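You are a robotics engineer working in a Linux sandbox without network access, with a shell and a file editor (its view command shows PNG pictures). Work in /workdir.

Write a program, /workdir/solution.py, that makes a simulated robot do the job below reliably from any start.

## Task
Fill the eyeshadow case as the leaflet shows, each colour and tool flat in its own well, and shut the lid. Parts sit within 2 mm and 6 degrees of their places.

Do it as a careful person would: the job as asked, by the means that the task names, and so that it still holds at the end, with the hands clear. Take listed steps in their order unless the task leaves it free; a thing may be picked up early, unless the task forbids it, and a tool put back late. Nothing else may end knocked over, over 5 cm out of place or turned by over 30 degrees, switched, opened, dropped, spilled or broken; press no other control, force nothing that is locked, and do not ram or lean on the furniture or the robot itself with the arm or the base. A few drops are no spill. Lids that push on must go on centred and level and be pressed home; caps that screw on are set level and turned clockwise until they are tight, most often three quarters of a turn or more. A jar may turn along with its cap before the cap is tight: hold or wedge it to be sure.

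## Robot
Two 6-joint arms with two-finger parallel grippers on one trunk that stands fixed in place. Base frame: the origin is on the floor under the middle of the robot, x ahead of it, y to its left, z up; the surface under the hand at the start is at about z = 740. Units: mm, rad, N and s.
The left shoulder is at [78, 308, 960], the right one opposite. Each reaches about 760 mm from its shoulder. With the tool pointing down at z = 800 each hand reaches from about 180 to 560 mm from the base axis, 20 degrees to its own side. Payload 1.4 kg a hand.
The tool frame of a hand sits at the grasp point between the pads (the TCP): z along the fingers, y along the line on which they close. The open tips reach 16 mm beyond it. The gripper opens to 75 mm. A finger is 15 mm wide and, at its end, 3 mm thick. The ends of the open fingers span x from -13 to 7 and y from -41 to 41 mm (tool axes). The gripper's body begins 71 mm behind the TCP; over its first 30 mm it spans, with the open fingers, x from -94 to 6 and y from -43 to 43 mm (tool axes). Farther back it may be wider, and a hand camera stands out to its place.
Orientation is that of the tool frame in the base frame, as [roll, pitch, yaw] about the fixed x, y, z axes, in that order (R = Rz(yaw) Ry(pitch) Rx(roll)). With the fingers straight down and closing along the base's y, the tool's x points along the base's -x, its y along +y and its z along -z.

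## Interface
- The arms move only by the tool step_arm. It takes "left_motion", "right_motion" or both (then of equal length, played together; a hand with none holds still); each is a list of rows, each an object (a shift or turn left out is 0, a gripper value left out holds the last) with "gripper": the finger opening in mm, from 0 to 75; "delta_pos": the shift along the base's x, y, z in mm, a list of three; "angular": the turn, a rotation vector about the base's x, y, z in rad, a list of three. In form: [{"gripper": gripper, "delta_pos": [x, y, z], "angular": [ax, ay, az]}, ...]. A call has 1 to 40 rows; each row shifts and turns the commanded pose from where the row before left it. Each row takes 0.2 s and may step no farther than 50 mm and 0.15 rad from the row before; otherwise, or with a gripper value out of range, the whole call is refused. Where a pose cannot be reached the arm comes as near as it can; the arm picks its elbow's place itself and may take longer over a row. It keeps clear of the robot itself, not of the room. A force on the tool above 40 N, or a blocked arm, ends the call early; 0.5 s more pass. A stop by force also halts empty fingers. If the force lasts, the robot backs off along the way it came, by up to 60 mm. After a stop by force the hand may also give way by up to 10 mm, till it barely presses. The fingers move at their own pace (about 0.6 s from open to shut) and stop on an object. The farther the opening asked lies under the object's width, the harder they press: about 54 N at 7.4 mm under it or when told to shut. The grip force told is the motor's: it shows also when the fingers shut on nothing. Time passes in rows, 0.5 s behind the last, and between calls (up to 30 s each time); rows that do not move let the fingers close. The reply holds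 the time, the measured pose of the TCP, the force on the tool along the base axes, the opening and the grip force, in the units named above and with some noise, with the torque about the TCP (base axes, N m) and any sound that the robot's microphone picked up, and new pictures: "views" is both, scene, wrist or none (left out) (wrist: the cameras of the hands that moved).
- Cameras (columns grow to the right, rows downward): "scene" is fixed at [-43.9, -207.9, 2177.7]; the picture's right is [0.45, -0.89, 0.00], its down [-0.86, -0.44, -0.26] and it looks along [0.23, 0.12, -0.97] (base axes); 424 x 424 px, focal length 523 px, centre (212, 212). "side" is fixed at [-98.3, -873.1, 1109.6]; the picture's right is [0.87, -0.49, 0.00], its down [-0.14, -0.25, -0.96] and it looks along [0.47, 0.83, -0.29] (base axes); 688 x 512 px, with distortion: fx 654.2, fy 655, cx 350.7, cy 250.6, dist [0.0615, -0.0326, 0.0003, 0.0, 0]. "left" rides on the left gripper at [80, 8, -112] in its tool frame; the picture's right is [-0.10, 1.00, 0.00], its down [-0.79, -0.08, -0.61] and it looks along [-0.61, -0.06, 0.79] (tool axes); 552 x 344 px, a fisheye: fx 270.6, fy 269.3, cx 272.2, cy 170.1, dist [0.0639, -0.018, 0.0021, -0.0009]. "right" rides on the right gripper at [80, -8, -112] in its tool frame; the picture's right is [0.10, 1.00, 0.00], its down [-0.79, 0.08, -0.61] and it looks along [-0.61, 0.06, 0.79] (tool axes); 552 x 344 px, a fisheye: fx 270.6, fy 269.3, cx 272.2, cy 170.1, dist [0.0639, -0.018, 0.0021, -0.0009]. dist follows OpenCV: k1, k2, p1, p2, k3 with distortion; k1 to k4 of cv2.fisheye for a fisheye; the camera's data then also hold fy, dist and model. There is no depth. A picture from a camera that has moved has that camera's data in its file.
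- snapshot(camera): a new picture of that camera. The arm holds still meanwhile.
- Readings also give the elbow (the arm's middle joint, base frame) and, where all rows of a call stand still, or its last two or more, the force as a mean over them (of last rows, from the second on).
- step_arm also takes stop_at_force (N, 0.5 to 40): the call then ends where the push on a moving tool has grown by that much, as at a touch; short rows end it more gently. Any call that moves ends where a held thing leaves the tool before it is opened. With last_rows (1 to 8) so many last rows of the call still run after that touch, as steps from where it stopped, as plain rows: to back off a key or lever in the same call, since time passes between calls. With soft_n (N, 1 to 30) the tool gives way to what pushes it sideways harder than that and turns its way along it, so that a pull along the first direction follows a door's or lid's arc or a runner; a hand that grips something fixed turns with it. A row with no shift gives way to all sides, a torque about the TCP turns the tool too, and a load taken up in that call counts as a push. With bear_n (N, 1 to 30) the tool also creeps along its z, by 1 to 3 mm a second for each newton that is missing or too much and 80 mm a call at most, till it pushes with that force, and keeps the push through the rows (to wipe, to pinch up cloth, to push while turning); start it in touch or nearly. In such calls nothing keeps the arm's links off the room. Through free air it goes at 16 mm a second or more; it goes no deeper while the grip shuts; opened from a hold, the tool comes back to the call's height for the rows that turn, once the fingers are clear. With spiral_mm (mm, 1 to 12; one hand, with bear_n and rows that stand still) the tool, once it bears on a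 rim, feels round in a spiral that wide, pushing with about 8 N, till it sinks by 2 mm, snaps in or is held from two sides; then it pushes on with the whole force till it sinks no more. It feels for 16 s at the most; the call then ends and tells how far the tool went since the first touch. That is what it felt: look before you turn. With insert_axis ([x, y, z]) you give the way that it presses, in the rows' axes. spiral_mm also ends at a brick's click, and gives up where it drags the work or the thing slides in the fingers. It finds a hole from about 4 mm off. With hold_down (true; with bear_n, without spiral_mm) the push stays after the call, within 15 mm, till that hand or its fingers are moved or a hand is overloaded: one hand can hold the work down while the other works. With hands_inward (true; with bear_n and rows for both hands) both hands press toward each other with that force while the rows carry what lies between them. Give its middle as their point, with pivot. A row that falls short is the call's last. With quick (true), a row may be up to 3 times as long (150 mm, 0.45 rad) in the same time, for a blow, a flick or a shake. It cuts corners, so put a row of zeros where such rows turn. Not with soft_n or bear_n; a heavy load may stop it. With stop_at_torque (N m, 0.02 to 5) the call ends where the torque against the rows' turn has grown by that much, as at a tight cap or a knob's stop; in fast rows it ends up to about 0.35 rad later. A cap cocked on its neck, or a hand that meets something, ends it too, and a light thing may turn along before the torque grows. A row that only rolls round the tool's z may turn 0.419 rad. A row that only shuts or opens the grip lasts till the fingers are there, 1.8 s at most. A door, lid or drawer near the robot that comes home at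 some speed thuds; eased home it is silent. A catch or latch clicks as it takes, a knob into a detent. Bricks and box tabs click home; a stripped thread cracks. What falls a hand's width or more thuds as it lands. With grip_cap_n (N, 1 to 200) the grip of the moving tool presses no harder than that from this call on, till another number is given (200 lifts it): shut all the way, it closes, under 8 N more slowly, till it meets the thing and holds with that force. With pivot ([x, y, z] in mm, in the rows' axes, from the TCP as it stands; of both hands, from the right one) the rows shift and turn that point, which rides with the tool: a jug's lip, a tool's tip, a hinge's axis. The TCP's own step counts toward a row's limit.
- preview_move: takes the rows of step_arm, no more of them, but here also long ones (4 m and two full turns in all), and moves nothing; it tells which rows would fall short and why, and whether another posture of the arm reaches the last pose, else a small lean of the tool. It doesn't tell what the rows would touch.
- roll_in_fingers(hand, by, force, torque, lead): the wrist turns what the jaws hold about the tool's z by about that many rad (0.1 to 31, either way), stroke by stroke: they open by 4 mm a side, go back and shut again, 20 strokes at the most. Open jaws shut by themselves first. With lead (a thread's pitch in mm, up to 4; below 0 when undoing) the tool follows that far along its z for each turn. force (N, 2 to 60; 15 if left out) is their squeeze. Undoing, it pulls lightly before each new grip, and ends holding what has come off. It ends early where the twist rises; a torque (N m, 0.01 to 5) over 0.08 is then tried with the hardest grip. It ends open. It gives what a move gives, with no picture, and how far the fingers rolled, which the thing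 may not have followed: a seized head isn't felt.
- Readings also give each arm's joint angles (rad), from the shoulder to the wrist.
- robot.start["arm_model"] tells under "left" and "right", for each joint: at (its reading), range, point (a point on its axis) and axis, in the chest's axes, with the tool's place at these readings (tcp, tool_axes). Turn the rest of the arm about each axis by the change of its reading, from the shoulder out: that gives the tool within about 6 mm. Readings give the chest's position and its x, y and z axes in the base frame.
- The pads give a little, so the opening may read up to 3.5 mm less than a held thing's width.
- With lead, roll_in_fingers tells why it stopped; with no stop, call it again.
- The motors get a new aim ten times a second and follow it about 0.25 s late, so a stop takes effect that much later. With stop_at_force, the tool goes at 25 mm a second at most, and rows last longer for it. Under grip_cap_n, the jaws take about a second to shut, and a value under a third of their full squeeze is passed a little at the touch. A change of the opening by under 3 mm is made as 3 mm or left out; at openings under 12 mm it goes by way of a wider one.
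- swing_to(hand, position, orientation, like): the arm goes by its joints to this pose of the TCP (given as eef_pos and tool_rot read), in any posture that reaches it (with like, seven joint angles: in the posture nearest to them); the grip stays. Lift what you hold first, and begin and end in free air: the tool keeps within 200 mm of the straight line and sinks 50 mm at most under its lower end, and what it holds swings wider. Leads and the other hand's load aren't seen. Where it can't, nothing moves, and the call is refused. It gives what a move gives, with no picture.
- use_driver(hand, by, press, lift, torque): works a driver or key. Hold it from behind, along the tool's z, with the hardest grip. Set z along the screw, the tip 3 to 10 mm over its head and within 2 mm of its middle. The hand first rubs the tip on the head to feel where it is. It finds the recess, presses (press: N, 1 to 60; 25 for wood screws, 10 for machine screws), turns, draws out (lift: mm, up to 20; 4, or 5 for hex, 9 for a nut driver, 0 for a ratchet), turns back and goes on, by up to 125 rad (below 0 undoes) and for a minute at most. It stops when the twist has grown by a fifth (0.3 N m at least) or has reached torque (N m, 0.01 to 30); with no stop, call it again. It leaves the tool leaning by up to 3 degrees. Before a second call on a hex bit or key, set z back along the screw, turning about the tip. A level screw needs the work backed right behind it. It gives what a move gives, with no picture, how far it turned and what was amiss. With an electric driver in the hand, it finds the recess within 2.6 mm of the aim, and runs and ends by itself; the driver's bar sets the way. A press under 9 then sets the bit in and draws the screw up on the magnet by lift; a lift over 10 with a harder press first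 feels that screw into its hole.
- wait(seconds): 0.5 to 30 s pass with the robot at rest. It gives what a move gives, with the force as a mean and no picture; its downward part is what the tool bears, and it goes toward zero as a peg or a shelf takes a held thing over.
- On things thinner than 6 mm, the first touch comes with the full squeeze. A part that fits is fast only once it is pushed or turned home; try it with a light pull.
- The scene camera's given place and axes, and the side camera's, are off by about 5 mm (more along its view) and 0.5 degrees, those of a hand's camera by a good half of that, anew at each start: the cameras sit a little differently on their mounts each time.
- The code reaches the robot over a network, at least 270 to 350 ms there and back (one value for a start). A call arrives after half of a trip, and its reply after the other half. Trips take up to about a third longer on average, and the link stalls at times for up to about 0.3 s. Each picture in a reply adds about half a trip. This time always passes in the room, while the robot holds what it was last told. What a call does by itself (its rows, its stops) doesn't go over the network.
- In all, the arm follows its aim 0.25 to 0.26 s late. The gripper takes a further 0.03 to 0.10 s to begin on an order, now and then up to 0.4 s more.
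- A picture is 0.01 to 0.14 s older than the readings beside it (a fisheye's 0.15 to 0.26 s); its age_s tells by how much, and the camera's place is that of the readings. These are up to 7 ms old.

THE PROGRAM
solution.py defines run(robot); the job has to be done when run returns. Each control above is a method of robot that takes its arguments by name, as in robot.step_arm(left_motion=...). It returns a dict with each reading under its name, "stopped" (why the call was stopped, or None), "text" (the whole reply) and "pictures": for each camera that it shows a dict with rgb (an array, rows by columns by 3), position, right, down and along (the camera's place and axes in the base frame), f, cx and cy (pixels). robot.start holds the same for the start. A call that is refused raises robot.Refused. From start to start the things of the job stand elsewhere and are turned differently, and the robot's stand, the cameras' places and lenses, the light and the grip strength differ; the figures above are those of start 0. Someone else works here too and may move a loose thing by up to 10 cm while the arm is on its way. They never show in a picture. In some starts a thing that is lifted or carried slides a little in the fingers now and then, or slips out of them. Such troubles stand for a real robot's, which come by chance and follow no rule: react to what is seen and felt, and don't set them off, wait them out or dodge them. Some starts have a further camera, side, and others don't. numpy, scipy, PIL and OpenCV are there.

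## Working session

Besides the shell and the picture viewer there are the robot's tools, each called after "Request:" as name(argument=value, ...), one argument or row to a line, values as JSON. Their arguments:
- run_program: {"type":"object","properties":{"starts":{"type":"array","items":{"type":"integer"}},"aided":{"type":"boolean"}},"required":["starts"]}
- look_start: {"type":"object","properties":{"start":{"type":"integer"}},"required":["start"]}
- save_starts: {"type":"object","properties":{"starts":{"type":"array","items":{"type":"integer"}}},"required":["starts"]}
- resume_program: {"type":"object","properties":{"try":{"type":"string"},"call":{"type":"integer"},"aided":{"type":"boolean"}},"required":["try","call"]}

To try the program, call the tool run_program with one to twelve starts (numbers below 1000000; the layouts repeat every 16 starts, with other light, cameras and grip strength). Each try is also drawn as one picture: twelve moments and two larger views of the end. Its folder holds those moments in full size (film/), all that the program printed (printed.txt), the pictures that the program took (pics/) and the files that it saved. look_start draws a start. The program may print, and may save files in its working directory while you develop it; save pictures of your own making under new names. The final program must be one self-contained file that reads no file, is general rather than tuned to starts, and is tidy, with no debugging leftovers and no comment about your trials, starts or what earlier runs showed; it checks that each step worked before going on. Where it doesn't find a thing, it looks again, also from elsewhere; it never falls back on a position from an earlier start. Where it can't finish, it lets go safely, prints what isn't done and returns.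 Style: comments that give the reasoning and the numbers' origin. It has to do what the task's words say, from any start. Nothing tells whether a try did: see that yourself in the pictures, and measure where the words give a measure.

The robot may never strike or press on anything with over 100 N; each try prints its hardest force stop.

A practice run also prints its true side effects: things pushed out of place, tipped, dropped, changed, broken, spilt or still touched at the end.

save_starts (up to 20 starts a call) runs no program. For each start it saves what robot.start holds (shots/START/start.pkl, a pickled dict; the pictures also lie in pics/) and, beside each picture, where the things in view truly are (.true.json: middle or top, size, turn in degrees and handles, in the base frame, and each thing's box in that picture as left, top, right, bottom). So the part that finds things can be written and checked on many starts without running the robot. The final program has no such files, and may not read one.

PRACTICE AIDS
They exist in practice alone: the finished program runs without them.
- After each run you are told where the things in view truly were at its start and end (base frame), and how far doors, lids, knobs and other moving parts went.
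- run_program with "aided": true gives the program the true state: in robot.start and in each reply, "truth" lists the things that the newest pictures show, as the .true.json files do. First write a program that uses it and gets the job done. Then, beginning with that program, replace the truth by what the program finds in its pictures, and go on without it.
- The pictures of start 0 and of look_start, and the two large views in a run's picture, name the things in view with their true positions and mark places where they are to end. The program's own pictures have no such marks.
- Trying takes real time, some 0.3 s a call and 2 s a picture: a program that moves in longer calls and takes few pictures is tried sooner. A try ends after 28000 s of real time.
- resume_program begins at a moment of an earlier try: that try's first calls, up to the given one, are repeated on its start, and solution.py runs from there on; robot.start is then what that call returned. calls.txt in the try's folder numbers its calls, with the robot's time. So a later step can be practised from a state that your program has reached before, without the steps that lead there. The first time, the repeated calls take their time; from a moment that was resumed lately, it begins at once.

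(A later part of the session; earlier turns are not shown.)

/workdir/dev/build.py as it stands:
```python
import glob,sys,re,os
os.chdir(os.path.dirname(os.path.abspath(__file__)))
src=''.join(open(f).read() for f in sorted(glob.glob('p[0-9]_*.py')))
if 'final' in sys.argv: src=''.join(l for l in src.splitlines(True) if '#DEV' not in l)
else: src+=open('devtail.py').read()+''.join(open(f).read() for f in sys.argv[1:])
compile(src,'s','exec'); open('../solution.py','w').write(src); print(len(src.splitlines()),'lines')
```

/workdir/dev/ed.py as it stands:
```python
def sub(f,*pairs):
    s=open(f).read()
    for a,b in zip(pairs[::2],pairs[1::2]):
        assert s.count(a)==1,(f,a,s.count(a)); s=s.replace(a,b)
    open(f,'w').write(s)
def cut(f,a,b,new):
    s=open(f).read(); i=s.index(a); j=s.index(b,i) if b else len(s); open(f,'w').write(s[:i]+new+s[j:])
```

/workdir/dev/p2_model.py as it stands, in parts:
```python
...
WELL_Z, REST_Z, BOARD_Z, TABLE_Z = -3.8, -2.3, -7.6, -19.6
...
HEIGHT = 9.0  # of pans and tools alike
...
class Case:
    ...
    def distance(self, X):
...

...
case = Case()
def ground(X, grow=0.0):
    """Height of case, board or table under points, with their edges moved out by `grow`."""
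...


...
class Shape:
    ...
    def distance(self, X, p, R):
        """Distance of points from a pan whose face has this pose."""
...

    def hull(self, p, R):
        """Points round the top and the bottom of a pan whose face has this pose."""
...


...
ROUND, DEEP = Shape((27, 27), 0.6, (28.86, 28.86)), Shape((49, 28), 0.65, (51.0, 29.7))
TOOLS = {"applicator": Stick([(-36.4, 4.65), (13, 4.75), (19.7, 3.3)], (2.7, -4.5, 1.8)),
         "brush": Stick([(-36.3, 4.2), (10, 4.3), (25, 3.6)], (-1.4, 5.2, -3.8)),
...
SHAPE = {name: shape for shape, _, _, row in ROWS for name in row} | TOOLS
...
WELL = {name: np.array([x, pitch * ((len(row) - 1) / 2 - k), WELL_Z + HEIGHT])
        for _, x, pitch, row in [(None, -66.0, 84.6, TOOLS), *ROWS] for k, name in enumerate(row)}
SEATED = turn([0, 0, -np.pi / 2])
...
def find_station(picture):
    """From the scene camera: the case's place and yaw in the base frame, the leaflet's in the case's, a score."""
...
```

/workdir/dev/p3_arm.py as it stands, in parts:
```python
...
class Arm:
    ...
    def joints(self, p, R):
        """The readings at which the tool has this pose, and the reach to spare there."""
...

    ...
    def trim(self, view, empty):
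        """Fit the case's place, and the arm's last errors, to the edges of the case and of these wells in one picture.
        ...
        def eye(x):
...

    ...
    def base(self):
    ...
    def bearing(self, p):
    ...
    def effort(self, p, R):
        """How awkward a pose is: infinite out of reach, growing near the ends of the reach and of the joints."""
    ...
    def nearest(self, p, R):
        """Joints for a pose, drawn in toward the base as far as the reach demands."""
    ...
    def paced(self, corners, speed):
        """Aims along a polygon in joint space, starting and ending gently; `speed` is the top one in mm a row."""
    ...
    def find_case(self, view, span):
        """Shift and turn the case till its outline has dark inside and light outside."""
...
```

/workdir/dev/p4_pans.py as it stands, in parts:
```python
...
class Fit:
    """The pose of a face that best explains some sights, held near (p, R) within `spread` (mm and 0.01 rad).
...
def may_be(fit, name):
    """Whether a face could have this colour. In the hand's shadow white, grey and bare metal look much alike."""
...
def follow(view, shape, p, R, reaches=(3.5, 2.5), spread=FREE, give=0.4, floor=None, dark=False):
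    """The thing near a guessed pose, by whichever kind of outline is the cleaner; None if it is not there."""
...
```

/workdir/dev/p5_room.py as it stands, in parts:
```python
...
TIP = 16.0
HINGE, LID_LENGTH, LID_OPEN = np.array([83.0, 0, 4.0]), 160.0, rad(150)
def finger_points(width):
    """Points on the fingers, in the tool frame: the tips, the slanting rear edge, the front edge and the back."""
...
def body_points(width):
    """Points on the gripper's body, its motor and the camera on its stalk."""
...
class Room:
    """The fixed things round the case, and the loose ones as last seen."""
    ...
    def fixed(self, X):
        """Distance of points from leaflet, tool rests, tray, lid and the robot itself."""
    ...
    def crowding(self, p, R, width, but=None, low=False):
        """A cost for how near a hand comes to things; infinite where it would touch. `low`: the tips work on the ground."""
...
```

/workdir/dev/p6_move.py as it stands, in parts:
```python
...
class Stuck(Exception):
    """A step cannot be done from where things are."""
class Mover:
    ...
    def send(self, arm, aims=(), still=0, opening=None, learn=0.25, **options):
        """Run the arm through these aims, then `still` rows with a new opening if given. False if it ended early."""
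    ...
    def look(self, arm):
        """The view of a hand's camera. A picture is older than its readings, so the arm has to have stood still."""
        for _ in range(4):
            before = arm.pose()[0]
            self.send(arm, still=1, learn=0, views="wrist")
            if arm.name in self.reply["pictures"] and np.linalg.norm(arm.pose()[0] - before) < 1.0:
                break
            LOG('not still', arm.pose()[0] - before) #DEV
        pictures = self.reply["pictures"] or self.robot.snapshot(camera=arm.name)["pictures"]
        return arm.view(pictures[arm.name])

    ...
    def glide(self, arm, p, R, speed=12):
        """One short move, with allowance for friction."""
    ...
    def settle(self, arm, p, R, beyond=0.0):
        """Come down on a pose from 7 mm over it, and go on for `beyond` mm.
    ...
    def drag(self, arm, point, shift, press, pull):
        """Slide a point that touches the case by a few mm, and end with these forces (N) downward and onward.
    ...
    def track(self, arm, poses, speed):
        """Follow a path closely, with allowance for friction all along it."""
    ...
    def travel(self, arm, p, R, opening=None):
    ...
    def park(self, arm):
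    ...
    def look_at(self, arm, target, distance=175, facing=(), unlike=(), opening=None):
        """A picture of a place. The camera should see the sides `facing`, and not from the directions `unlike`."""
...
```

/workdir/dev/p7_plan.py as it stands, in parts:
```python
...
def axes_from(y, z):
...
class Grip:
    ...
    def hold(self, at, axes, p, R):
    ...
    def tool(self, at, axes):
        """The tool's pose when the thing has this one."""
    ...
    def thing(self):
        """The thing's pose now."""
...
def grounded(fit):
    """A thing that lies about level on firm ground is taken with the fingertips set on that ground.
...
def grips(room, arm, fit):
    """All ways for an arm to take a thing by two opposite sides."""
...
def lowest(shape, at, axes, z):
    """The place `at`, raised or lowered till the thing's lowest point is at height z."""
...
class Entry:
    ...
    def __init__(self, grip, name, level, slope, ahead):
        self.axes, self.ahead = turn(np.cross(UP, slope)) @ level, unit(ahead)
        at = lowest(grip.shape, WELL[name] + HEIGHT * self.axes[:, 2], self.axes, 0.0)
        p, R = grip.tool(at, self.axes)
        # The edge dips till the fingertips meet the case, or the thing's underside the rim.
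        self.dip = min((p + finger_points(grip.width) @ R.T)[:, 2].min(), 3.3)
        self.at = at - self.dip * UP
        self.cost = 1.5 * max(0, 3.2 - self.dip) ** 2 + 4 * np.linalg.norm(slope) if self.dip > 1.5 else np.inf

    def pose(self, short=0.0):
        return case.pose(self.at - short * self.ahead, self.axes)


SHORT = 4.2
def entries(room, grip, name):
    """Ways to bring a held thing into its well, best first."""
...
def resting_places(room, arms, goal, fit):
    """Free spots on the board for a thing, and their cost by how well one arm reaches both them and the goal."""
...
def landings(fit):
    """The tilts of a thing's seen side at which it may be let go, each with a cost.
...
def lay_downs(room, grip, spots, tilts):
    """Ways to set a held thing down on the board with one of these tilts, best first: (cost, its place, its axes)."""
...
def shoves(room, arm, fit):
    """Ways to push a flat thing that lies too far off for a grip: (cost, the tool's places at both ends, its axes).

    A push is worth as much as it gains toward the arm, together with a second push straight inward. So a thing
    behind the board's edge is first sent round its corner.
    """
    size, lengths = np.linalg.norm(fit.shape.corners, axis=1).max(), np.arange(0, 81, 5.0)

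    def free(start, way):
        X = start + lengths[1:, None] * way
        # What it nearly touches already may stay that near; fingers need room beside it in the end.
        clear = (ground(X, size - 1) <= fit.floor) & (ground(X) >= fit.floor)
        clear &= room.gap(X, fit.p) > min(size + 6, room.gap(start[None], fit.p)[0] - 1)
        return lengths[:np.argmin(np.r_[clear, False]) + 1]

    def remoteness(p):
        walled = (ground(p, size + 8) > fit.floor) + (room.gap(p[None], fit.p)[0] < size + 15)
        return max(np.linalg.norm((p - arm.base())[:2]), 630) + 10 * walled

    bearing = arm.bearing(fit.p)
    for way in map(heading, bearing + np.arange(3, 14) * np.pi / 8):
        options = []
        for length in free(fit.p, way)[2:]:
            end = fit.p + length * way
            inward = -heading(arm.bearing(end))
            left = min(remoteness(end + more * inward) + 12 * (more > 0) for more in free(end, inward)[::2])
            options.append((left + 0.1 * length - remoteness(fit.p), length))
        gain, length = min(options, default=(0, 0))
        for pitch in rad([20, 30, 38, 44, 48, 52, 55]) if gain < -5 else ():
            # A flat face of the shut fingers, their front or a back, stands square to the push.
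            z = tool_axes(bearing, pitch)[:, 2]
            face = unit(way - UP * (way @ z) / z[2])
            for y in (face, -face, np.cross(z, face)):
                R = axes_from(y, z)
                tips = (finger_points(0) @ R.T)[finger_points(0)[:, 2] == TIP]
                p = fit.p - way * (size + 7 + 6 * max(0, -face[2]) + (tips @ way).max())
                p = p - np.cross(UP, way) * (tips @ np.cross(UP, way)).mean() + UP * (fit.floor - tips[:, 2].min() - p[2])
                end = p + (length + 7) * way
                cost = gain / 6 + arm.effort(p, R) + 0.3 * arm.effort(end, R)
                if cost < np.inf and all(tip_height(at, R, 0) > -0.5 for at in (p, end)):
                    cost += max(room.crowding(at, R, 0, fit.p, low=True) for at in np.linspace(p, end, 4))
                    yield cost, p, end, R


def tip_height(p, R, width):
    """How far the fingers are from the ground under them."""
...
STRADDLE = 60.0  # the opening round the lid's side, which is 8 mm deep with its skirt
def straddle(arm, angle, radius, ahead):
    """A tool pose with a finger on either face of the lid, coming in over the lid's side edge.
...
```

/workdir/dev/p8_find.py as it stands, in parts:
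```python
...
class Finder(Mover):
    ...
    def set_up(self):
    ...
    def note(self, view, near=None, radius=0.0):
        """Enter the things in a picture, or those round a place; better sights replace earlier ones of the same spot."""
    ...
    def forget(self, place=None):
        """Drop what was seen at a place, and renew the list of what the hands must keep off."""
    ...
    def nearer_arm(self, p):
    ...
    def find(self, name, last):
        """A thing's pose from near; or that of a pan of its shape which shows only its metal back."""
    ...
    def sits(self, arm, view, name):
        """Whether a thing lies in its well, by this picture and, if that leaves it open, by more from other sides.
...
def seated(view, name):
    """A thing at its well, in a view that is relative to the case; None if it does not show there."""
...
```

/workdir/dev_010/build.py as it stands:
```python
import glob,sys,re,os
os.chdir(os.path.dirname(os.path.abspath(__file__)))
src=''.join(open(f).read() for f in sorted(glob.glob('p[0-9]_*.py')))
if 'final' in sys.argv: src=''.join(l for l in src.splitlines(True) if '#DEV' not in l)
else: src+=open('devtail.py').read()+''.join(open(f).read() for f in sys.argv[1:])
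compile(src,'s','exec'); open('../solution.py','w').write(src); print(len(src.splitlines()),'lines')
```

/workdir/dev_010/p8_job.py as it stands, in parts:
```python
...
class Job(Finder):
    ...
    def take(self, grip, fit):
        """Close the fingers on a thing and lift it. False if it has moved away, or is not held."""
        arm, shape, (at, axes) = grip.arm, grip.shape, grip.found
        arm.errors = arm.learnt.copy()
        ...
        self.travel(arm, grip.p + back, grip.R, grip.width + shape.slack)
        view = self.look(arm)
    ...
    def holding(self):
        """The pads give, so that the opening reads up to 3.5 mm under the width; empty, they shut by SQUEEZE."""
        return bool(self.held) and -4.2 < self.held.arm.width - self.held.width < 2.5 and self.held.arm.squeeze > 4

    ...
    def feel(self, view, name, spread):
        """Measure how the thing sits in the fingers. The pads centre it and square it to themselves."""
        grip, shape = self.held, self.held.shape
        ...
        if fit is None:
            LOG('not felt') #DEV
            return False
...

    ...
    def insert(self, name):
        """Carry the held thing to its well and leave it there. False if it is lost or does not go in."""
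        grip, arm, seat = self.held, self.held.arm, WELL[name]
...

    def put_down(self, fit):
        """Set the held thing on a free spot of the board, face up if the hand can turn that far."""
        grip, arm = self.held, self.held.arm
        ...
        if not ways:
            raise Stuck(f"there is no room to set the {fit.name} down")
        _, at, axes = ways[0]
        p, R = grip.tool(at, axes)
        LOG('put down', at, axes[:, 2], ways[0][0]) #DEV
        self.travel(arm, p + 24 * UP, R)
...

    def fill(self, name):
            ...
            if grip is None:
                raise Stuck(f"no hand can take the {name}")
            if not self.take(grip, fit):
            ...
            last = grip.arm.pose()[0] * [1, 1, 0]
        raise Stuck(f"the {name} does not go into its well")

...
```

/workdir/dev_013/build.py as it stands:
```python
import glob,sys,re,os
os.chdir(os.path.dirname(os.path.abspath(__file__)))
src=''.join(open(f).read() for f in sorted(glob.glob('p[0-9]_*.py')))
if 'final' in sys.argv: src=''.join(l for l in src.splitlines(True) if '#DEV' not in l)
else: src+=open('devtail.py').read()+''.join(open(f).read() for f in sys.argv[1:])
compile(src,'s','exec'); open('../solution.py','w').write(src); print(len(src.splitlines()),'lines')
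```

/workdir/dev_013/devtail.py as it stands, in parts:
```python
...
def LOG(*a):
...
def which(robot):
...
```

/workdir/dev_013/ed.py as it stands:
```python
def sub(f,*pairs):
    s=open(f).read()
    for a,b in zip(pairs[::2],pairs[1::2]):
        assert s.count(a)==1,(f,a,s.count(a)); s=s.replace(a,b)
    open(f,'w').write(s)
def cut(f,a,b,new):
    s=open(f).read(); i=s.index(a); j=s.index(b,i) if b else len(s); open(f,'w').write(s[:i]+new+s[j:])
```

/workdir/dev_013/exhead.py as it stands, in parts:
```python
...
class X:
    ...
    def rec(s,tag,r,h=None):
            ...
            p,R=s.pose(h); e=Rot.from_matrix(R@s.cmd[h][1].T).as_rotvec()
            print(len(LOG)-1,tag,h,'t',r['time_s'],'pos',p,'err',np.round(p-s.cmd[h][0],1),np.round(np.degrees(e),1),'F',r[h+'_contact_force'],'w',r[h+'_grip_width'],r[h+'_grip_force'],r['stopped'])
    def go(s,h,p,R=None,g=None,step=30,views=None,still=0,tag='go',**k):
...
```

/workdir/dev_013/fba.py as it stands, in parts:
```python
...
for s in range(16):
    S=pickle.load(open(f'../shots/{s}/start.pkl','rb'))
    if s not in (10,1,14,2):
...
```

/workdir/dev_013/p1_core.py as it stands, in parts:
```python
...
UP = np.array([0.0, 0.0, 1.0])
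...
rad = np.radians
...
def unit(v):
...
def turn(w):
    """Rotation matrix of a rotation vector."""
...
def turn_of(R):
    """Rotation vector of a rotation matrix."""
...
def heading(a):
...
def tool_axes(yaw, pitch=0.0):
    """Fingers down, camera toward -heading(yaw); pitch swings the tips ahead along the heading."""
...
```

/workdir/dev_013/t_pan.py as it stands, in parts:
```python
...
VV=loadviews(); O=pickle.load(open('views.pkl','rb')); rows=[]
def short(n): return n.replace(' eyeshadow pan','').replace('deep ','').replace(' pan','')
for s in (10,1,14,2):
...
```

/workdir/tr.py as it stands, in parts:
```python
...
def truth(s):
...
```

```bash
cd /workdir/dev && cat > p9_job.py <<'EOF'


# ---------------------------------------------------------------- the job

SQUEEZE = 6.0  # mm under a thing's width: some 35 N


class Job(Finder):
    def __init__(self, robot):
        super().__init__(robot)
        self.held, self.missed = None, []

    def spots(self, fit):
        return resting_places(self.room, self.arms, case.seat(fit.name)[0] if fit.name in WELL else fit.p, fit)

    def worn(self, arm, p, R):
        """A cost for a pose that has been tried in vain."""
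        return 2.0 * sum(a is arm and np.linalg.norm(at - p) < 12 and np.linalg.norm(axes - R) < 0.4 for a, at, axes in self.missed)

    def plan(self, fit, detour):
        """The best grip's cost, that grip, and whether it leads to the well or, costing `detour`, to the board."""
        spots = self.spots(fit)
        best = (np.inf, None, False)
        for arm in self.arms:
            after = {}
            for grip in sorted(grips(self.room, arm, fit), key=lambda g: g.cost):
                cost = grip.cost + 0.7 * (arm is not self.busy) + self.worn(arm, grip.p, grip.R)
                if cost > best[0]:
                    continue
                if grip.kind not in after:
                    ways = entries(self.room, grip, fit.name) if grounded(fit) and fit.name in WELL else []
                    after[grip.kind] = (ways[0].cost if ways else np.inf, True)
                    if after[grip.kind][0] > detour and cost + detour < best[0]:
                        aside = lay_downs(self.room, grip, spots, landings(fit))
                        after[grip.kind] = min(after[grip.kind], (aside[0][0] + detour if aside else np.inf, False))
                if cost + after[grip.kind][0] < best[0]:
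                    best = (cost + after[grip.kind][0], grip, after[grip.kind][1])
        LOG('plan', fit.name, best[0], best[1] and (best[1].arm.name, best[1].kind, best[1].cost), best[2]) #DEV
        return best

    def shove(self, fit):
        """Push a thing that lies too far off toward the robot. False if there is no way to."""
        ways = [(cost + self.worn(arm, p, R), arm, p, end, R) for arm in self.arms for cost, p, end, R in shoves(self.room, arm, fit)]
        cost, arm, p, end, R = min(ways, key=lambda way: way[0], default=(np.inf,) * 5)
        if cost == np.inf:
            return False
        LOG('shove', cost, fit.p, p, end, R[:, 2], R[:, 1], arm.joints(p, R)[1]) #DEV
        self.missed.append((arm, p, R))
        arm.errors = arm.learnt.copy()
        if self.travel(arm, p + 24 * UP, R, 0):
            miss = self.settle(arm, p, R, beyond=5.0)
            low = UP * (np.clip(miss[2], -3, 2) - 1)
            self.track(arm, [(at + low, R) for at in np.linspace(p, end, 6)], 6)
            LOG('shoved', miss, arm.pose()[0] - end) #DEV
            self.glide(arm, arm.pose()[0] - 8 * unit(end - p) + 28 * UP, R)
        return True

    def sight(self, view, grip, fit):
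        """Correct a thing's pose by a picture from the gripping hand, which shares its errors. False if it is gone."""
        (at, axes), shape = grip.found, grip.shape
        if not shape.tool and unit(view.p - at) @ axes[:, 2] < 0.35:
            return True
        # The outline's size tells the height less well than the ground does.
        spread = np.array([5, 5, 0.1, 1, 1, 5]) if fit.flat else np.array([4, 4, 0.7, 3, 3, 3])
        now = follow(view, shape, at, axes, (10, 6, 3.5, 2.5), spread)
        if now is None or not may_be(now, fit.name) and now.doubt < 3:
            LOG('gone', now and now.name) #DEV
            return False
        turned = turn_of(now.R @ axes.T)
        LOG('sight', at, now.p - at, np.degrees(turned), now.support, now.grow) #DEV
        grip.found = now.p, turn(turned * UP * (not shape.round) if fit.flat else turned) @ axes
        return True

    def reach_round(self, grip, fit):
        """Lower the open fingers round a thing till it is well between their pads."""
        arm = grip.arm
        for _ in range(4):
            miss = self.settle(arm, *grip.tool(*grip.found), beyond=6.0 * grounded(fit))
            if grounded(fit):
                # The arm's error in height is under 4.5 mm; if it stops higher, a finger stands on the thing.
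                if miss[2] > 4.5:
                    LOG('stands on it', miss) #DEV
                    continue
                arm.errors[2] += miss[2]
                LOG('touch', miss) #DEV
                self.sight(self.look(arm), grip, fit)
            p, R = grip.tool(*grip.found)
            miss = (arm.pose()[0] - p) @ turn(UP * np.arctan2(-R[0, 1], R[1, 1]))
            LOG('round it', miss) #DEV
            if (np.abs(miss) < [2.5, 3.5, 1.8]).all():
                return True
        return False

    def take(self, grip, fit):
        """Close the fingers on a thing and lift it. False if it has moved away, or is not held."""
        arm, shape = grip.arm, grip.shape
        arm.errors = arm.learnt.copy()
        self.missed.append((arm, grip.p, grip.R))
        back = unit(UP - grip.R[:, 2]) * max(24, shape.hull(*grip.found)[:, 2].max() - (grip.p + TIP * grip.R[:, 2])[2] + 14)
        if not self.travel(arm, grip.p + back, grip.R, grip.width + shape.slack):
            return False
        view = self.look(arm)
        if case.distance(fit.p) < 0:
            self.trim(arm, view)
        if not self.sight(view, grip, fit):
            self.forget(fit.p)
            self.note(view, fit.p, 130)
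            return False
        if not self.reach_round(grip, fit):
            self.glide(arm, grip.p + back, grip.R)
            return False
        self.grip(arm, grip.width - SQUEEZE)
        LOG('closed', arm.width, arm.squeeze) #DEV
        self.held = grip
        if self.holding():
            grip.hold(*grip.found, *arm.pose())
            self.feel(self.look(arm), np.array([3, 3, 0.2, 5, 5, 2]))
            self.glide(arm, arm.pose()[0] + back, grip.R)
        if not self.holding():
            LOG('NOT HELD', arm.width) #DEV
            self.let_go(shape.slack, back)
            return False
        self.forget(fit.p)
        return True

    def holding(self):
        """The pads give, so that the opening reads up to 3.5 mm under the width; empty, they shut by SQUEEZE."""
        return bool(self.held) and -4.2 < self.held.arm.width - self.held.width < 2.5 and self.held.arm.squeeze > 4

    def let_go(self, slack, away):
        arm = self.held.arm
        p, R = arm.pose()
        self.grip(arm, self.held.width + slack)
        self.held = None
        self.glide(arm, p + away, R)

    def feel(self, view, spread):
        """Measure how the thing sits in the fingers. The pads centre it and square it to themselves."""
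        grip, shape = self.held, self.held.shape
        normal = unit(grip.axes[:, 2] * [1, 0, 1])
        long = unit(np.cross(np.cross(normal, grip.axes[:, 0]), normal))
        if not shape.round:
            long = np.array([0, np.sign(long[1]), 0]) if abs(long[1]) > 0.7 else unit(long * [1, 0, 1])
        p, R = grip.arm.pose()
        at, axes = p + R @ (grip.at * [1, 0, 1]), R @ np.c_[long, np.cross(normal, long), normal]
        grip.hold(at, axes, p, R)
        fit = (shape.tool or unit(view.p - at) @ axes[:, 2] > 0.35) and follow(view, shape, at, axes, (10, 6, 3.5, 2.5), spread)
        if fit:
            grip.hold(fit.p, fit.R, p, R)
            LOG('held', grip.at, grip.axes[:, 2], 'moved', fit.p - at, np.degrees(turn_of(fit.R @ axes.T)), 'grow', fit.grow, fit.support) #DEV
        else: #DEV
            LOG('not felt', fit) #DEV

    def slide_in(self, entry):
        """Dip the held thing into its well and draw it to the wall. False if the readings say that it is not there."""
        grip, arm = self.held, self.held.arm
        ahead = case.R @ entry.ahead

        def off():
            """From where it should end: onward, aside, up."""
            LOG('   off', (grip.thing()[0] - entry.pose()[0]) @ np.c_[ahead, np.cross(UP, ahead), UP], np.degrees(turn_of(grip.thing()[1] @ entry.pose()[1].T)), 'tips', tip_height(*arm.pose(), grip.width)) #DEV
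            return (grip.thing()[0] - entry.pose()[0]) @ np.c_[ahead, np.cross(UP, ahead), UP]

        for _ in range(4):
            self.settle(arm, *grip.tool(*entry.pose(SHORT)), beyond=4.0)
            onward, aside, _ = off()
            if not self.holding():
                return False
            if not -8.5 < onward < -0.5 or abs(aside) > 2.5:
                continue
            for pull in (2.0, 3.2):
                if self.holding() and onward < -0.9:
                    at, axes = grip.thing()
                    shift = (entry.pose()[0] - at + ahead) * [1, 1, 0]
                    self.drag(arm, at - HEIGHT * axes[:, 2], shift, 1.5, pull)
                    onward, aside, _ = off()
            if self.holding() and abs(onward) < 2.5 and abs(aside) < 2.5:
                return True
        return False

    def insert(self, name):
        """Carry the held thing to its well and leave it there. False if it is lost or does not go in."""
        grip, arm = self.held, self.held.arm
        for _ in range(3):
            ways = entries(self.room, grip, name)
            if not ways:
                return False
            p, R = grip.tool(*ways[0].pose(SHORT))
            if not self.travel(arm, p + 17 * UP, R) and self.holding():
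                continue
            view = self.holding() and self.look(arm)
            if not self.holding():
                return False
            if not self.trim(arm, view, name):
                self.find_case(arm)
                continue
            # What slides in the fingers slides mostly down.
            self.feel(view, np.array([0.7, 0.7, 2, 5, 5, 2]))
            ways[0].suit(grip)
            LOG('entry', name, ways[0].cost, ways[0].dip, ways[0].ahead, np.degrees(np.arccos(ways[0].axes[2, 2]))) #DEV
            if self.slide_in(ways[0]):
                self.let_go(10, 26 * UP)
                return True
            if not self.holding():
                return False
        return False

    def put_down(self, fit):
        """Set the held thing on a free spot of the board, face up if the hand can turn that far."""
        grip, arm = self.held, self.held.arm
        self.glide(arm, arm.pose()[0] + UP * max(0, 32 - arm.pose()[0][2]), arm.pose()[1])
        fit.flat = False
        ways = lay_downs(self.room, grip, self.spots(fit), landings(fit))
        if not ways:
            raise Stuck(f"there is no room to set the {fit.name} down")
        _, at, axes = ways[0]
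        p, R = grip.tool(at, axes)
        LOG('put down', at, axes[:, 2], ways[0][0]) #DEV
        self.travel(arm, p + 24 * UP, R)
        if self.holding():
            self.settle(arm, p, R, beyond=4.0)
        self.let_go(12, 34 * unit(UP - arm.pose()[1][:, 2]))

    def release(self):
        """Set down what is held right where the hand is."""
        if self.held:
            p, R = self.held.arm.pose()
            X = np.concatenate([p + finger_points(self.held.width) @ R.T, self.held.shape.hull(*self.held.thing())])
            self.settle(self.held.arm, p - UP * (X[:, 2] - ground(X)).min(), R, beyond=2.0)
            self.let_go(12, 34 * UP)

    def fill(self, name):
        last, detour = np.array([60, 240 if SHAPE[name].round else -260, BOARD_Z]), 6.0
        for _ in range(10):
            fit = self.find(name, last)
            last = fit.p
            LOG('found', fit.name, fit.p, fit.R[:, 2], fit.floor, fit.flat, fit.doubt) #DEV
            if np.linalg.norm(fit.p - case.seat(name)[0]) < 3 and self.sits(self.busy, fit.sights[-1].view, name):
                return
            cost, grip, direct = self.plan(fit, detour)
            if (grip is None or grip.cost > 8) and fit.flat and self.shove(fit):
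                continue
            if grip is None:
                raise Stuck(f"no hand can take the {name}")
            if not self.take(grip, fit):
                continue
            if direct and self.insert(name):
                if self.sits(grip.arm, self.look(grip.arm), name):
                    return
                LOG('NOT SEATED', name) #DEV
                last = case.seat(name)[0]
                continue
            if self.holding():
                detour += 6 * grounded(fit)
                self.put_down(fit)
            else:
                LOG('LOST', grip.arm.pose()[0], grip.arm.width) #DEV
                self.let_go(grip.shape.slack, 20 * UP)
            last = grip.arm.pose()[0] * [1, 1, 0]
            self.note(self.look(grip.arm), last, 60)
        raise Stuck(f"the {name} does not go into its well")

    def check(self):
        """Look once more at each well that counts as filled: later work may have disturbed it."""
        view = None
        for name in sorted(self.room.filled, key=lambda name: WELL[name][1]):
            seat = case.seat(name)[0]
            if view is None or np.linalg.norm(view.p - seat) > 215 or not seated(self.trim(self.busy, view, name), name):
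                view = self.look_at(self.nearer_arm(seat), seat, 160, opening=75)
            self.room.filled.remove(name)
            if not self.sits(self.busy, view, name):
                LOG('CHECK FAILED', name) #DEV

    def raise_lid(self, arm):
        """Take the lid between open fingers at its side and swing it over to 55 degrees, where it begins to sink."""
        out = case.R[:, 1] * arm.side
        way = [straddle(arm, angle, 120, 0.4) for angle in np.linspace(LID_OPEN, rad(55), 11)]
        p, R = way[0]
        if self.travel(arm, p - 45 * R[:, 2] + 20 * out, R, STRADDLE) and self.glide(arm, p, R):
            self.send(arm, arm.paced([arm.nearest(*pose) for pose in way[1:]], 12), still=2, learn=0)
        LOG('swept', arm.pose()[0] - way[-1][0], self.reply[arm.name + '_contact_force']) #DEV
        p, R = arm.pose()
        self.glide(arm, p + 50 * out + 20 * UP, R, 10)

    def press_lid(self, arm):
        """Follow the lid down with shut fingers and press it home. They come down where no pan or tool is under it."""
        def over(angle, beyond=0.0):
            tip = case.pose(HINGE + 135 * np.array([-np.cos(angle), 0, np.sin(angle)]) + [0, 42.3 * arm.side, -beyond], SEATED)[0]
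            poses = [tool_axes(arm.bearing(tip), rad(pitch)) for pitch in range(0, 45, 5)]
            return min(((tip - TIP * R[:, 2], R) for R in poses), key=lambda pose: arm.effort(*pose))

        arm.opening, (p, R) = 0.0, over(rad(100))
        high = [(np.r_[at[:2], 215], R) for at in (arm.pose()[0], p)]
        self.send(arm, arm.paced([arm.nearest(*pose) for pose in high + [(p, R)]], 35), still=1)
        self.send(arm, arm.paced([arm.nearest(*over(angle)) for angle in np.linspace(rad(100), rad(8), 12)[1:]], 10), still=1, learn=0)
        # The arm gives 2.5 mm for each newton, so this presses with some 12 N.
        p, R = over(0.0)
        self.send(arm, arm.paced([arm.nearest(p - 25 * UP, R)], 5), still=2, learn=0)
        height = (arm.pose()[0] + TIP * arm.pose()[1][:, 2])[2]
        LOG('pressed', height, self.clicked, self.reply[arm.name + '_contact_force']) #DEV
        self.glide(arm, p + 45 * UP, R)
        return height

    def shut(self):
        """True once the lid has clicked home, or bears the fingertips at its shut height of 10 mm."""
        self.clicked = False
        for arm in self.arms * 2:
            arm.errors = arm.learnt.copy()
            if not self.trim(arm, self.look_at(arm, case.pose([0, 60 * arm.side, 0], SEATED)[0], 200, opening=60)):
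                self.find_case(arm)
            self.raise_lid(arm)
            if 7.5 < self.press_lid(arm) < 13 or self.clicked:
                self.room.lid_open = False
                return True
        return False

    def do(self):
        self.set_up()
        for _ in range(3):
            for name in WELL:
                try:
                    if name not in self.room.filled:
                        self.fill(name)
                        LOG('DONE', name) #DEV
                except Stuck as why:
                    print(why)
                    LOG('FAILED', name, why) #DEV
                    self.release()
            self.check()
            if len(self.room.filled) == len(WELL):
                break
        else:
            raise Stuck("the lid stays open, since these are not in their wells: " + ", ".join(n for n in WELL if n not in self.room.filled))
        if not self.shut():
            raise Stuck("the lid is not shut")


def run(robot):
    job = Job(robot)
    try:
        job.do()
        print("The case is filled and shut.")
    except (Stuck, robot.Refused) as why:
        print("Not done:", why)
        job.release()
    if job.busy:
        job.park(job.busy)
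EOF
python3 - <<'EOF'
import sys; sys.path.insert(0,'/workdir/dev')
from ed import *
sub('p7_plan.py','''        at = lowest(grip.shape, WELL[name] + HEIGHT * self.axes[:, 2], self.axes, 0.0)
        p, R = grip.tool(at, self.axes)
        # The edge dips till the fingertips meet the case, or the thing's underside the rim.
        self.dip = min((p + finger_points(grip.width) @ R.T)[:, 2].min(), 3.3)
        self.at = at - self.dip * UP
        self.cost = 1.5 * max(0, 3.2 - self.dip) ** 2 + 4 * np.linalg.norm(slope) if self.dip > 1.5 else np.inf

    def pose(self, short=0.0):
        return case.pose(self.at - short * self.ahead, self.axes)
''','''        self.at = lowest(grip.shape, WELL[name] + HEIGHT * self.axes[:, 2], self.axes, 0.0)
        self.suit(grip)
        self.cost = 1.5 * max(0, 3.2 - self.dip) ** 2 + 4 * np.linalg.norm(slope) if self.dip > 1.5 else np.inf

    def suit(self, grip):
        """The edge dips till the fingertips meet the case, or the thing's underside the rim."""
        p, R = grip.tool(self.at, self.axes)
        self.dip = min((p + finger_points(grip.width) @ R.T)[:, 2].min(), 3.3)

    def pose(self, short=0.0):
        return case.pose(self.at - short * self.ahead - self.dip * UP, self.axes)
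''')
EOF
cat > t_plan.py <<'EOF'
from lib import *
import json
sys.path.insert(0,'..')
from tr import truth
class FakeRobot: pass
for s in map(int,sys.argv[1:]):
    S=pickle.load(open(f'../shots/{s}/start.pkl','rb')); r=FakeRobot(); r.start=S; j=Job(r)
    p,yaw,leaf,sc=find_station(S['pictures']['scene'])
    for a in j.arms: a.origin,a.yaw=p,yaw
    j.room=Room(leaf,[a.base() for a in j.arms]); T=truth(s); F={}
    for n,t in T.items():
        n=n.replace(' eyeshadow pan','').replace('deep ','').replace(' pan',''); c=turn([0,0,-yaw])@(np.array(t['centre'])-p); c[2]+=.5
        if t['tilt']>3: continue
        f=Fit.__new__(Fit); f.shape=SHAPE[n]; f.R=turn([0,0,rad(t['yaw'])-yaw]); f.floor=BOARD_Z if c[2]>-10 else TABLE_Z; f.p=np.r_[c[:2],f.floor+9]; f.flat=True; f.name=n; f.tilt=0; F[n]=f
    for n,x in (('pencil',86.3),('applicator',131.8),('brush',177)):
        f=Fit.__new__(Fit); f.shape=SHAPE[n]; f.R=turn([0,0,-np.pi/2]); f.p=np.array([x,-236.5,6.7]); f.flat=True; f.floor=REST_Z; f.name=n; f.tilt=0; F[n]=f
    j.room.loose=list(F.values()); out=[]; t=time.time()
    for n in WELL:
        if n in F:
            f=F[n]
            for _ in range(4):
                c,g,d=j.plan(f,6)
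                if g:
                    e=entries(j.room,g,n)[0] if d else None
                    out.append(f"{n[:3]}:{g.arm.name[0]}{g.kind[1]}{'' if d else '*'}"+(f"({g.cost:.0f}/{c:.0f})" if c>4 else '')+(f"d{e.dip:.1f}" if e and e.dip<2.6 else ''))
                if g and g.cost<=8: break
                w=min([(c,a,p0,e,R) for a in j.arms for c,p0,e,R in shoves(j.room,a,f)],key=lambda w:w[0],default=None)
                if not w or w[0]==np.inf: out.append(f'{n}:NONE{f.p.round()}'); break
                way=unit(w[3]-w[2]); L=np.linalg.norm(w[3]-w[2])-7
                out.append(f'[{n} {f.p[:2].round()} shove{(way*L)[:2].round()} c{w[0]:.1f} pitch{np.degrees(np.arccos(-w[4][2,2])):.0f} spare{w[1].joints(w[2],w[4])[1]:.0f}]'); f.p=f.p+way*L
            j.room.loose=[x for x in j.room.loose if x is not f]
        j.room.filled.append(n)
    print(s,p[:2].round(),f'{time.time()-t:.0f}s',' '.join(out))
EOF
(python3 t_plan.py 0 1 2 3 4 5 6 7 > /tmp/a.txt 2>&1 & python3 t_plan.py 8 9 10 11 12 13 14 15 > /tmp/b.txt 2>&1; wait); cat /tmp/a.txt /tmp/b.txt
```

```text
0 [ 384. -110.] 8s app:r12 bru:r12 pen:r12 ros:r14 bro:r7 whi:l14 yel:l27 ora:r14 red:l7 pin:l14 pur:l27 gre:l14 tea:r14 blu:l14 gre:l14 bla:r33
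1 [392. -98.] 8s app:r12 bru:r12 pen:r12 pea:r-10 ros:r7 whi:l14 yel:l14 red:l7 [purple [310. 225.] shove[-34.   9.] c-3.3 pitch48 spare34] pur:l43(2/6) gre:l14 tea:l14 gre:l47(4/7) bro:l7 bla:r14
2 [440. -20.] 11s app:r24 bru:r24 pen:r12 pea:r21 cha:r7 ros:r14 [yellow [314. 265.] shove[ -1. -10.] c-5.6 pitch55 spare35] [yellow [313. 255.] shove[ -1. -10.] c-5.6 pitch55 spare35] [yellow [312. 245.] shove[ -1. -10.] c-5.6 pitch55 spare35] [yellow [311. 235.] shove[ -1. -10.] c-5.5 pitch52 spare28] red:l7 pin:l7 pur:l43(2/4) tea:l14 blu:l14 gre:l27 bro:l7 bla:l7
3 [336. -60.] 7s app:r12 bru:r12 pen:r12 pea:r-10 cha:r14 ros:r-10 yel:l27 ora:l14 red:l14 pin:l7 pur:l7 gre:l14 tea:l14 gre:l14 bro:l14
4 [330.   0.] 7s app:r12 bru:r12 pen:r12 pea:r0 cha:r-10 bro:r14 whi:l14 yel:l14 ora:l14 red:l14 pur:l14 tea:l14 blu:l14 gre:l21 bro:l14 bla:l14
5 [496. -62.] 5s app:r24 bru:r24 pen:r12 pea:r21 cha:r14 ros:r7 whi:l27 yel:l33 red:l14 pin:l27 pur:l33(1/4) gre:l21 tea:l7 gre:l38 bro:l14
6 [340. -60.] 6s app:r12 bru:r12 pen:r12 pea:r-10 ros:r-10 bro:r-10 whi:l14 yel:l14 ora:l14 red:r21 pin:l27 pur:l14 blu:l14 gre:l21 bro:l14 bla:l7
7 [ 394. -102.] 5s app:r12 bru:r12 pen:r12 pea:r-10 cha:r14 bro:r14 whi:l14 yel:l21 red:r14 pur:l27 gre:l14 blu:l14 gre:l33 bla:l21
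8 [ 392. -116.] 8s app:r12 bru:r12 pen:r12 pea:r7 cha:r7 ros:r14 whi:l14 yel:l21 ora:r27 red:l7 pur:l33(1/5) gre:r14 tea:l14 blu:l14 gre:l14 bro:r14
9 [ 390. -116.] 7s app:r12 bru:r12 pen:r12 ros:r14 whi:r14 yel:l43(2/4) ora:l7 red:r21 pin:l14 gre:l14 tea:l14 blu:l14 gre:l33 bla:r14
10 [ 500. -108.] 8s app:r24(3/4) bru:r24(3/4) pen:r12 pea:r14 cha:r21 ros:r7 bro:r7 yel:l47(4/6) [purple [249. 307.] shove[ 8. 54.] c-2.9 pitch48 spare27] [purple [257. 361.] shove[ 1. 10.] c-4.8 pitch48 spare25] [purple [258. 371.] shove[ -1. -10.] c-5.2 pitch52 spare35] [purple [258. 361.] shove[ 1. 10.] c-4.8 pitch48 spare25] gre:l27 tea:l33 blu:r27 gre:l33(1/4)
11 [438.  40.] 12s app:r35(2/4) bru:r24 pen:r12 pea:r33(1/4) cha:r21 ros:r7 bro:r14 whi:l14 yel:l27 ora:l14 pin:l7 pur:l38 gre:l14 tea:l14 blu:l14 [grey [297. 238.] shove[ -0. -10.] c-2.7 pitch44 spare33] [grey [297. 228.] shove[ -0. -10.] c-2.1 pitch44 spare33] [grey [296. 218.] shove[ 3. -9.] c-1.0 pitch44 spare18] [grey [299. 209.] shove[  3. -10.] c-0.8 pitch44 spare14] bro:l14 bla:l7
12 [404. -60.] 8s app:r12 bru:r12 pen:r12 pea:r7 cha:r-10 whi:l14 yel:l14 ora:l14 red:l7 pin:l7 pur:l14 gre:l14 tea:l14 gre:l27 bro:r14 bla:r14
13 [ 438. -152.] 14s app:r12 bru:r0 pen:r12 pea:r-10 ros:r-10 bro:r14 whi:r14 yel:l38 ora:r21 red:l27 pin:r14 pur:l38(2/8) gre:l14 tea:l7 [grey [286. 244.] shove[23. 71.] c-1.8 pitch52 spare37] [grey [309. 316.] shove[ 2. 10.] c-4.9 pitch48 spare23] [grey [311. 325.] shove[ -2. -10.] c-5.4 pitch52 spare33] [grey [309. 316.] shove[ 2. 10.] c-4.9 pitch48 spare23] bro:r14 bla:r14
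14 [ 386. -110.] 6s app:r12 bru:r12 pen:r12 pea:r7 ros:r7 bro:r14 whi:l14 yel:l14 ora:r14 pin:r27 pur:r27 blu:r14 gre:l33 bro:r27
15 [344. -62.] 6s app:r12 bru:r12 pen:r12 cha:r7 ros:r-10 whi:l14 yel:l14 red:l14 pin:l7 pur:l7 tea:l14 gre:l14 bro:r14 bla:r14
```

```bash
cd /workdir/dev && python3 - <<'EOF'
import sys; sys.path.insert(0,'/workdir/dev')
from ed import *
sub('p7_plan.py','12 * (more > 0)','25 * (more > 0)')
EOF
cat > t_tmp.py <<'EOF'
from lib import *
sys.path.insert(0,'..')
from tr import truth
class FakeRobot: pass
for s,xy in ((2,(314,265)),(10,(249,307)),(13,(286,244))):
    S=pickle.load(open(f'../shots/{s}/start.pkl','rb')); r=FakeRobot(); r.start=S; j=Job(r)
    p,yaw,leaf,sc=find_station(S['pictures']['scene'])
    for a in j.arms: a.origin,a.yaw=p,yaw
    j.room=Room(leaf,[a.base() for a in j.arms]); a=j.arms[0]
    f=Fit.__new__(Fit); f.shape=ROUND; f.R=np.eye(3); f.floor=TABLE_Z; f.p=np.r_[xy,f.floor+9]; f.flat=True; f.name='red'; f.tilt=0
    print(s,a.base(),leaf,np.degrees(a.bearing(f.p)),j.room.fixed(f.p))
    for c,p,e,R in sorted(shoves(j.room,a,f),key=lambda w:w[0])[:8]: print('  ',round(c,1),(e-p).round(),np.degrees(np.arccos(-R[2,2])).round(),R[:,1],a.joints(p,R)[1].round(),np.degrees(a.joints(p,R)[0]).round())
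    way=-heading(a.bearing(f.p))
    for pitch in (44,48,52,55,58,62):
        z=tool_axes(a.bearing(f.p),rad(pitch))[:,2]; face=unit(way-UP*(way@z)/z[2])
        for y in (face,-face):
            R=axes_from(y,z); tips=(finger_points(0)@R.T)[finger_points(0)[:,2]==TIP]
            p=f.p-way*(13.5+7+6*max(0,-face[2])+(tips@way).max()); p=p-np.cross(UP,way)*(tips@np.cross(UP,way)).mean()+UP*(f.floor-tips[:,2].min()-p[2])
            X=p+body_points(0)@R.T
            print('     hook',pitch,a.joints(p,R)[1].round(),round(a.effort(p,R),1),j.room.crowding(p,R,0,f.p,low=True),(X[:,2]-ground(X,3)).min().round(),j.room.fixed(X).min().round(),np.degrees(a.joints(p,R)[0]).round())
print(np.degrees(a.chain.range).round())
EOF
python3 t_tmp.py
```

```text
2 [-386.32  312.24  159.5 ] (array([276., -22.,   0.]), np.float64(0.13999999999999999)) -3.85874245054214 66.88935255654587
   -3.4 [ -1. -17.   0.] 55.0 [-0.57  0.04 -0.82] 34.0 [-2. 78. 56. -9. 84. 86.]
   -3.4 [ -1. -17.   0.] 52.0 [-0.61  0.04 -0.79] 28.0 [-2. 79. 52. -2. 84. 86.]
   -2.5 [ -1. -17.   0.] 48.0 [-0.67  0.05 -0.74] 18.0 [-2. 80. 44.  8. 85. 85.]
   -1.3 [-77.   5.   0.] 52.0 [-0.61  0.04 -0.79] 4.0 [ 1. 90. 28. 10. 87. 87.]
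   -0.4 [ -1. -17.   0.] 44.0 [-0.72  0.05 -0.69] 7.0 [-2. 85. 32. 19. 85. 85.]
   0.1 [ 1. 17.  0.] 52.0 [ 0.61 -0.04  0.79] 28.0 [ 12.  79.  52.  -2.  96. -86.]
   1.8 [-16. -33.   0.] 52.0 [-0.47  0.59 -0.65] 5.0 [-1. 87. 29. 12. 85. 52.]
   2.2 [-78.  39.   0.] 55.0 [-0.54  0.27 -0.8 ] 8.0 [ 2. 87. 33.  4. 87. 75.]
     hook 44 -17.0 inf 0 30.0 26.0 [ 1. 94. 14. 29. 87. 87.]
     hook 44 -17.0 inf inf 30.0 -6.0 [  9.  94.  14.  29.  93. -87.]
     hook 48 -6.0 inf 0 24.0 29.0 [ 1. 95. 14. 23. 87. 87.]
     hook 48 -6.0 inf inf 24.0 -2.0 [  9.  95.  14.  23.  93. -87.]
     hook 52 4.0 6.7 0 18.0 31.0 [ 1. 90. 28. 10. 87. 87.]
     hook 52 4.0 6.7 inf 18.0 1.0 [  9.  90.  28.  10.  93. -87.]
     hook 55 11.0 5.6 0 14.0 33.0 [ 1. 87. 37.  1. 86. 87.]
     hook 55 10.0 5.6 3.548400990680533 14.0 4.0 [  9.  87.  37.   1.  94. -87.]
     hook 58 16.0 5.0 0.34818820776046056 9.0 34.0 [ 1. 85. 42. -6. 86. 88.]
     hook 58 16.0 5.0 1.4976323287360616 9.0 7.0 [  9.  85.  42.  -6.  94. -88.]
     hook 62 22.0 4.6 5.310749075029527 3.0 34.0 [  0.  85.  47. -14.  86.  88.]
     hook 62 22.0 4.6 5.310749075029527 3.0 6.0 [ 10.  85.  47. -14.  94. -88.]
10 [-435.8   412.38  159.6 ] (array([284.,  48.,   0.]), np.float64(0.04)) -8.74820372273954 48.19245432172545
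   -1.8 [ 9. 61.  0.] 48.0 [ 0.66 -0.1   0.74] 27.0 [ 15.  77.  51.   4.  95. -85.]
   -0.6 [ 9. 61.  0.] 44.0 [ 0.71 -0.11  0.69] 16.0 [ 15.  80.  42.  14.  95. -85.]
   -0.2 [ 9. 61.  0.] 52.0 [ 0.61 -0.09  0.79] 37.0 [ 16.  76.  57.  -5.  96. -85.]
   -0.1 [-15.  60.   0.] 52.0 [0.59 0.47 0.65] 14.0 [ 14.  81.  40.   6.  95. -52.]
   0.4 [-15.  60.   0.] 55.0 [0.55 0.51 0.66] 21.0 [ 15.  79.  47.  -1.  95. -51.]
   1.7 [-15.  60.   0.] 48.0 [0.64 0.43 0.63] 3.0 [ 14.  87.  26.  19.  95. -54.]
   5.5 [-13.  18.   0.] 52.0 [-0.44  0.6  -0.67] 9.0 [ 6. 84. 35.  9. 89. 57.]
   5.6 [-14. -10.   0.] 52.0 [0.6  0.44 0.67] 9.0 [ 10.  84.  35.   9.  91. -57.]
     hook 44 -8.0 inf 0 18.0 66.0 [ 4. 94. 14. 29. 87. 87.]
     hook 44 -8.0 inf 0 18.0 64.0 [ 13.  94.  14.  29.  93. -87.]
     hook 48 3.0 6.5 0 12.0 71.0 [ 4. 89. 26. 17. 87. 87.]
     hook 48 3.0 6.5 0 12.0 68.0 [ 13.  89.  26.  17.  93. -87.]
     hook 52 13.0 4.9 1.7133952721467614 6.0 74.0 [ 4. 84. 40.  4. 86. 87.]
     hook 52 13.0 4.9 1.7133952721467614 6.0 72.0 [ 13.  84.  40.   4.  94. -87.]
     hook 55 19.0 4.2 inf 2.0 77.0 [ 4. 83. 45. -3. 86. 87.]
     hook 55 19.0 4.2 inf 2.0 75.0 [ 13.  83.  45.  -3.  94. -87.]
     hook 58 25.0 3.9 inf -3.0 79.0 [  4.  82.  50. -10.  86.  88.]
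     hook 58 25.0 3.9 inf -3.0 77.0 [ 13.  82.  50. -10.  94. -88.]
     hook 62 31.0 3.9 inf -9.0 79.0 [  4.  82.  54. -18.  86.  88.]
     hook 62 31.0 3.9 inf -9.0 76.0 [ 13.  82.  54. -18.  94. -88.]
13 [-373.56  455.56  159.5 ] (array([262., -70.,   0.]), np.float64(0.01)) -17.783915939815348 101.7443041308129
   -1.0 [-40.  77.   0.] 52.0 [-0.34  0.66 -0.67] 9.0 [15. 84. 35.  9. 89. 57.]
   -0.7 [-51.  43.   0.] 52.0 [-0.49  0.42 -0.76] 9.0 [14. 85. 36.  7. 87. 74.]
   0.4 [-50.  16.   0.] 48.0 [-0.64  0.2  -0.74] 3.0 [13. 89. 27. 16. 87. 87.]
   0.4 [-50.  16.   0.] 48.0 [ 0.64 -0.2   0.74] 3.0 [ 22.  89.  27.  16.  93. -87.]
   0.5 [25. 78.  0.] 52.0 [ 0.59 -0.19  0.79] 37.0 [ 25.  76.  58.  -5.  96. -85.]
   0.6 [-50.  16.   0.] 52.0 [-0.59  0.19 -0.79] 13.0 [13. 84. 40.  4. 86. 87.]
   0.6 [-50.  16.   0.] 52.0 [ 0.59 -0.19  0.79] 13.0 [ 22.  84.  40.   4.  94. -87.]
   1.3 [ -5. -16.   0.] 48.0 [-0.64  0.2  -0.74] 27.0 [10. 77. 51.  4. 85. 85.]
     hook 44 -8.0 inf 0 30.0 31.0 [13. 94. 14. 29. 87. 87.]
     hook 44 -8.0 inf 0 18.0 26.0 [ 22.  94.  14.  29.  93. -87.]
     hook 48 3.0 6.5 0 24.0 33.0 [13. 89. 27. 16. 87. 87.]
     hook 48 3.0 6.5 0 12.0 28.0 [ 22.  89.  27.  16.  93. -87.]
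     hook 52 13.0 4.9 0 18.0 35.0 [13. 84. 40.  4. 86. 87.]
     hook 52 13.0 4.9 1.7133952721467614 6.0 27.0 [ 22.  84.  40.   4.  94. -87.]
     hook 55 20.0 4.2 0 14.0 37.0 [13. 83. 46. -3. 86. 87.]
     hook 55 20.0 4.2 inf 2.0 26.0 [ 22.  83.  46.  -3.  94. -87.]
     hook 58 25.0 3.9 0.34818820776046305 9.0 38.0 [ 13.  82.  50. -10.  86.  88.]
     hook 58 25.0 3.9 inf -3.0 26.0 [ 22.  82.  50. -10.  94. -88.]
     hook 62 31.0 3.8 5.310749075029527 3.0 40.0 [ 13.  82.  54. -18.  86.  88.]
     hook 62 31.0 3.9 inf -9.0 26.0 [ 22.  82.  54. -18.  94. -88.]
[[-148.  173.]
 [ -88.  118.]
 [   2.  175.]
 [ -88.   88.]
 [   2.  178.]
 [-118.  118.]]
```

```bash
cd /workdir/dev && python3 - <<'EOF'
import sys; sys.path.insert(0,'/workdir/dev')
from ed import *
sub('p7_plan.py','''    A push is worth as much as it gains toward the arm, together with a second push straight inward. So a thing
    behind the board's edge is first sent round its corner.
''','''    A push is worth what it gains toward the arm, or what it lets a second push, straight inward, gain. So a thing
    behind the board's edge is first sent round its corner.
''')
cut('p7_plan.py','''    bearing = arm.bearing(fit.p)
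    for way''','''            # A flat face''','''    def prospects(p):
        inward = -heading(arm.bearing(p))
        return np.array([remoteness(p), min(remoteness(p + more * inward) for more in free(p, inward))])

    bearing, now = arm.bearing(fit.p), prospects(fit.p)
    for way in map(heading, bearing + np.arange(3, 14) * np.pi / 8):
        gain, length = min(((min(prospects(fit.p + length * way) - now + [0, 15]) + 0.1 * length, length)
                            for length in free(fit.p, way)[2:]), default=(0, 0))
        for pitch in rad([20, 30, 38, 44, 48, 52, 55, 58]) if gain < -8 else ():
''')
sub('p7_plan.py','cost = gain / 6 +','cost = gain / 8 +')
EOF
python3 t_plan.py 1 2 10 11 13 | grep -o '\[.*'
```

```text
[392. -98.] 7s app:r12 bru:r12 pen:r12 pea:r-10 ros:r7 whi:l14 yel:l14 red:l7 [purple [310. 225.] shove[-34.   9.] c-1.7 pitch48 spare34] pur:l43(2/6) gre:l14 tea:l14 gre:l47(4/7) bro:l7 bla:r14
[440. -20.] 6s app:r24 bru:r24 pen:r12 pea:r21 cha:r7 ros:r14 [yellow [314. 265.] shove[-70.   5.] c1.2 pitch52 spare4] yel:l43(2/4) red:l7 pin:l7 pur:l43(2/4) tea:l14 blu:l14 gre:l27 bro:l7 bla:l7
[ 500. -108.] 5s app:r24(3/4) bru:r24(3/4) pen:r12 pea:r14 cha:r21 ros:r7 bro:r7 yel:l47(4/6) [purple [249. 307.] shove[ 8. 54.] c-0.0 pitch48 spare27] [purple [257. 361.] shove[-65.   5.] c-1.9 pitch55 spare17] pur:l43*(5/15) gre:l27 tea:l33 blu:r27 gre:l33(1/4)
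[438.  40.] 8s app:r35(2/4) bru:r24 pen:r12 pea:r33(1/4) cha:r21 ros:r7 bro:r14 whi:l14 yel:l27 ora:l14 pin:l7 pur:l38 gre:l14 tea:l14 blu:l14 [grey [297. 238.] shove[-45.   1.] c-0.8 pitch48 spare20] gre:l43 bro:l14 bla:l7
[ 438. -152.] 12s app:r12 bru:r0 pen:r12 pea:r-10 ros:r-10 bro:r14 whi:r14 yel:l38 ora:r21 red:l27 pin:r14 pur:l38(2/8) gre:l14 tea:l7 [grey [286. 244.] shove[-37.  71.] c1.0 pitch52 spare9] gre:l43(2/4) bro:r14 bla:r14
```

```bash
cd /workdir/dev && cp e_run.py e_lid.py && cat > e_run.py <<'EOF'
CAP=620
def experiment(robot):
    w=which(robot); LOG('layout',w)
    j=Job(robot); j.set_up()
    order={2:['yellow','brush','rose'],10:['purple','pencil','pearl'],13:['grey','applicator','bronze']}.get(w,['applicator','rose','red'])
    for name in order+[n for n in ('green','champagne','brush','white','teal','pearl','pink','pencil','blue','brown') if n not in order]:
        try: j.fill(name); LOG('DONE',name)
        except Stuck as why: LOG('FAILED',name,why); j.release()
EOF
python3 build.py e_run.py
```

```text
2110 lines
```

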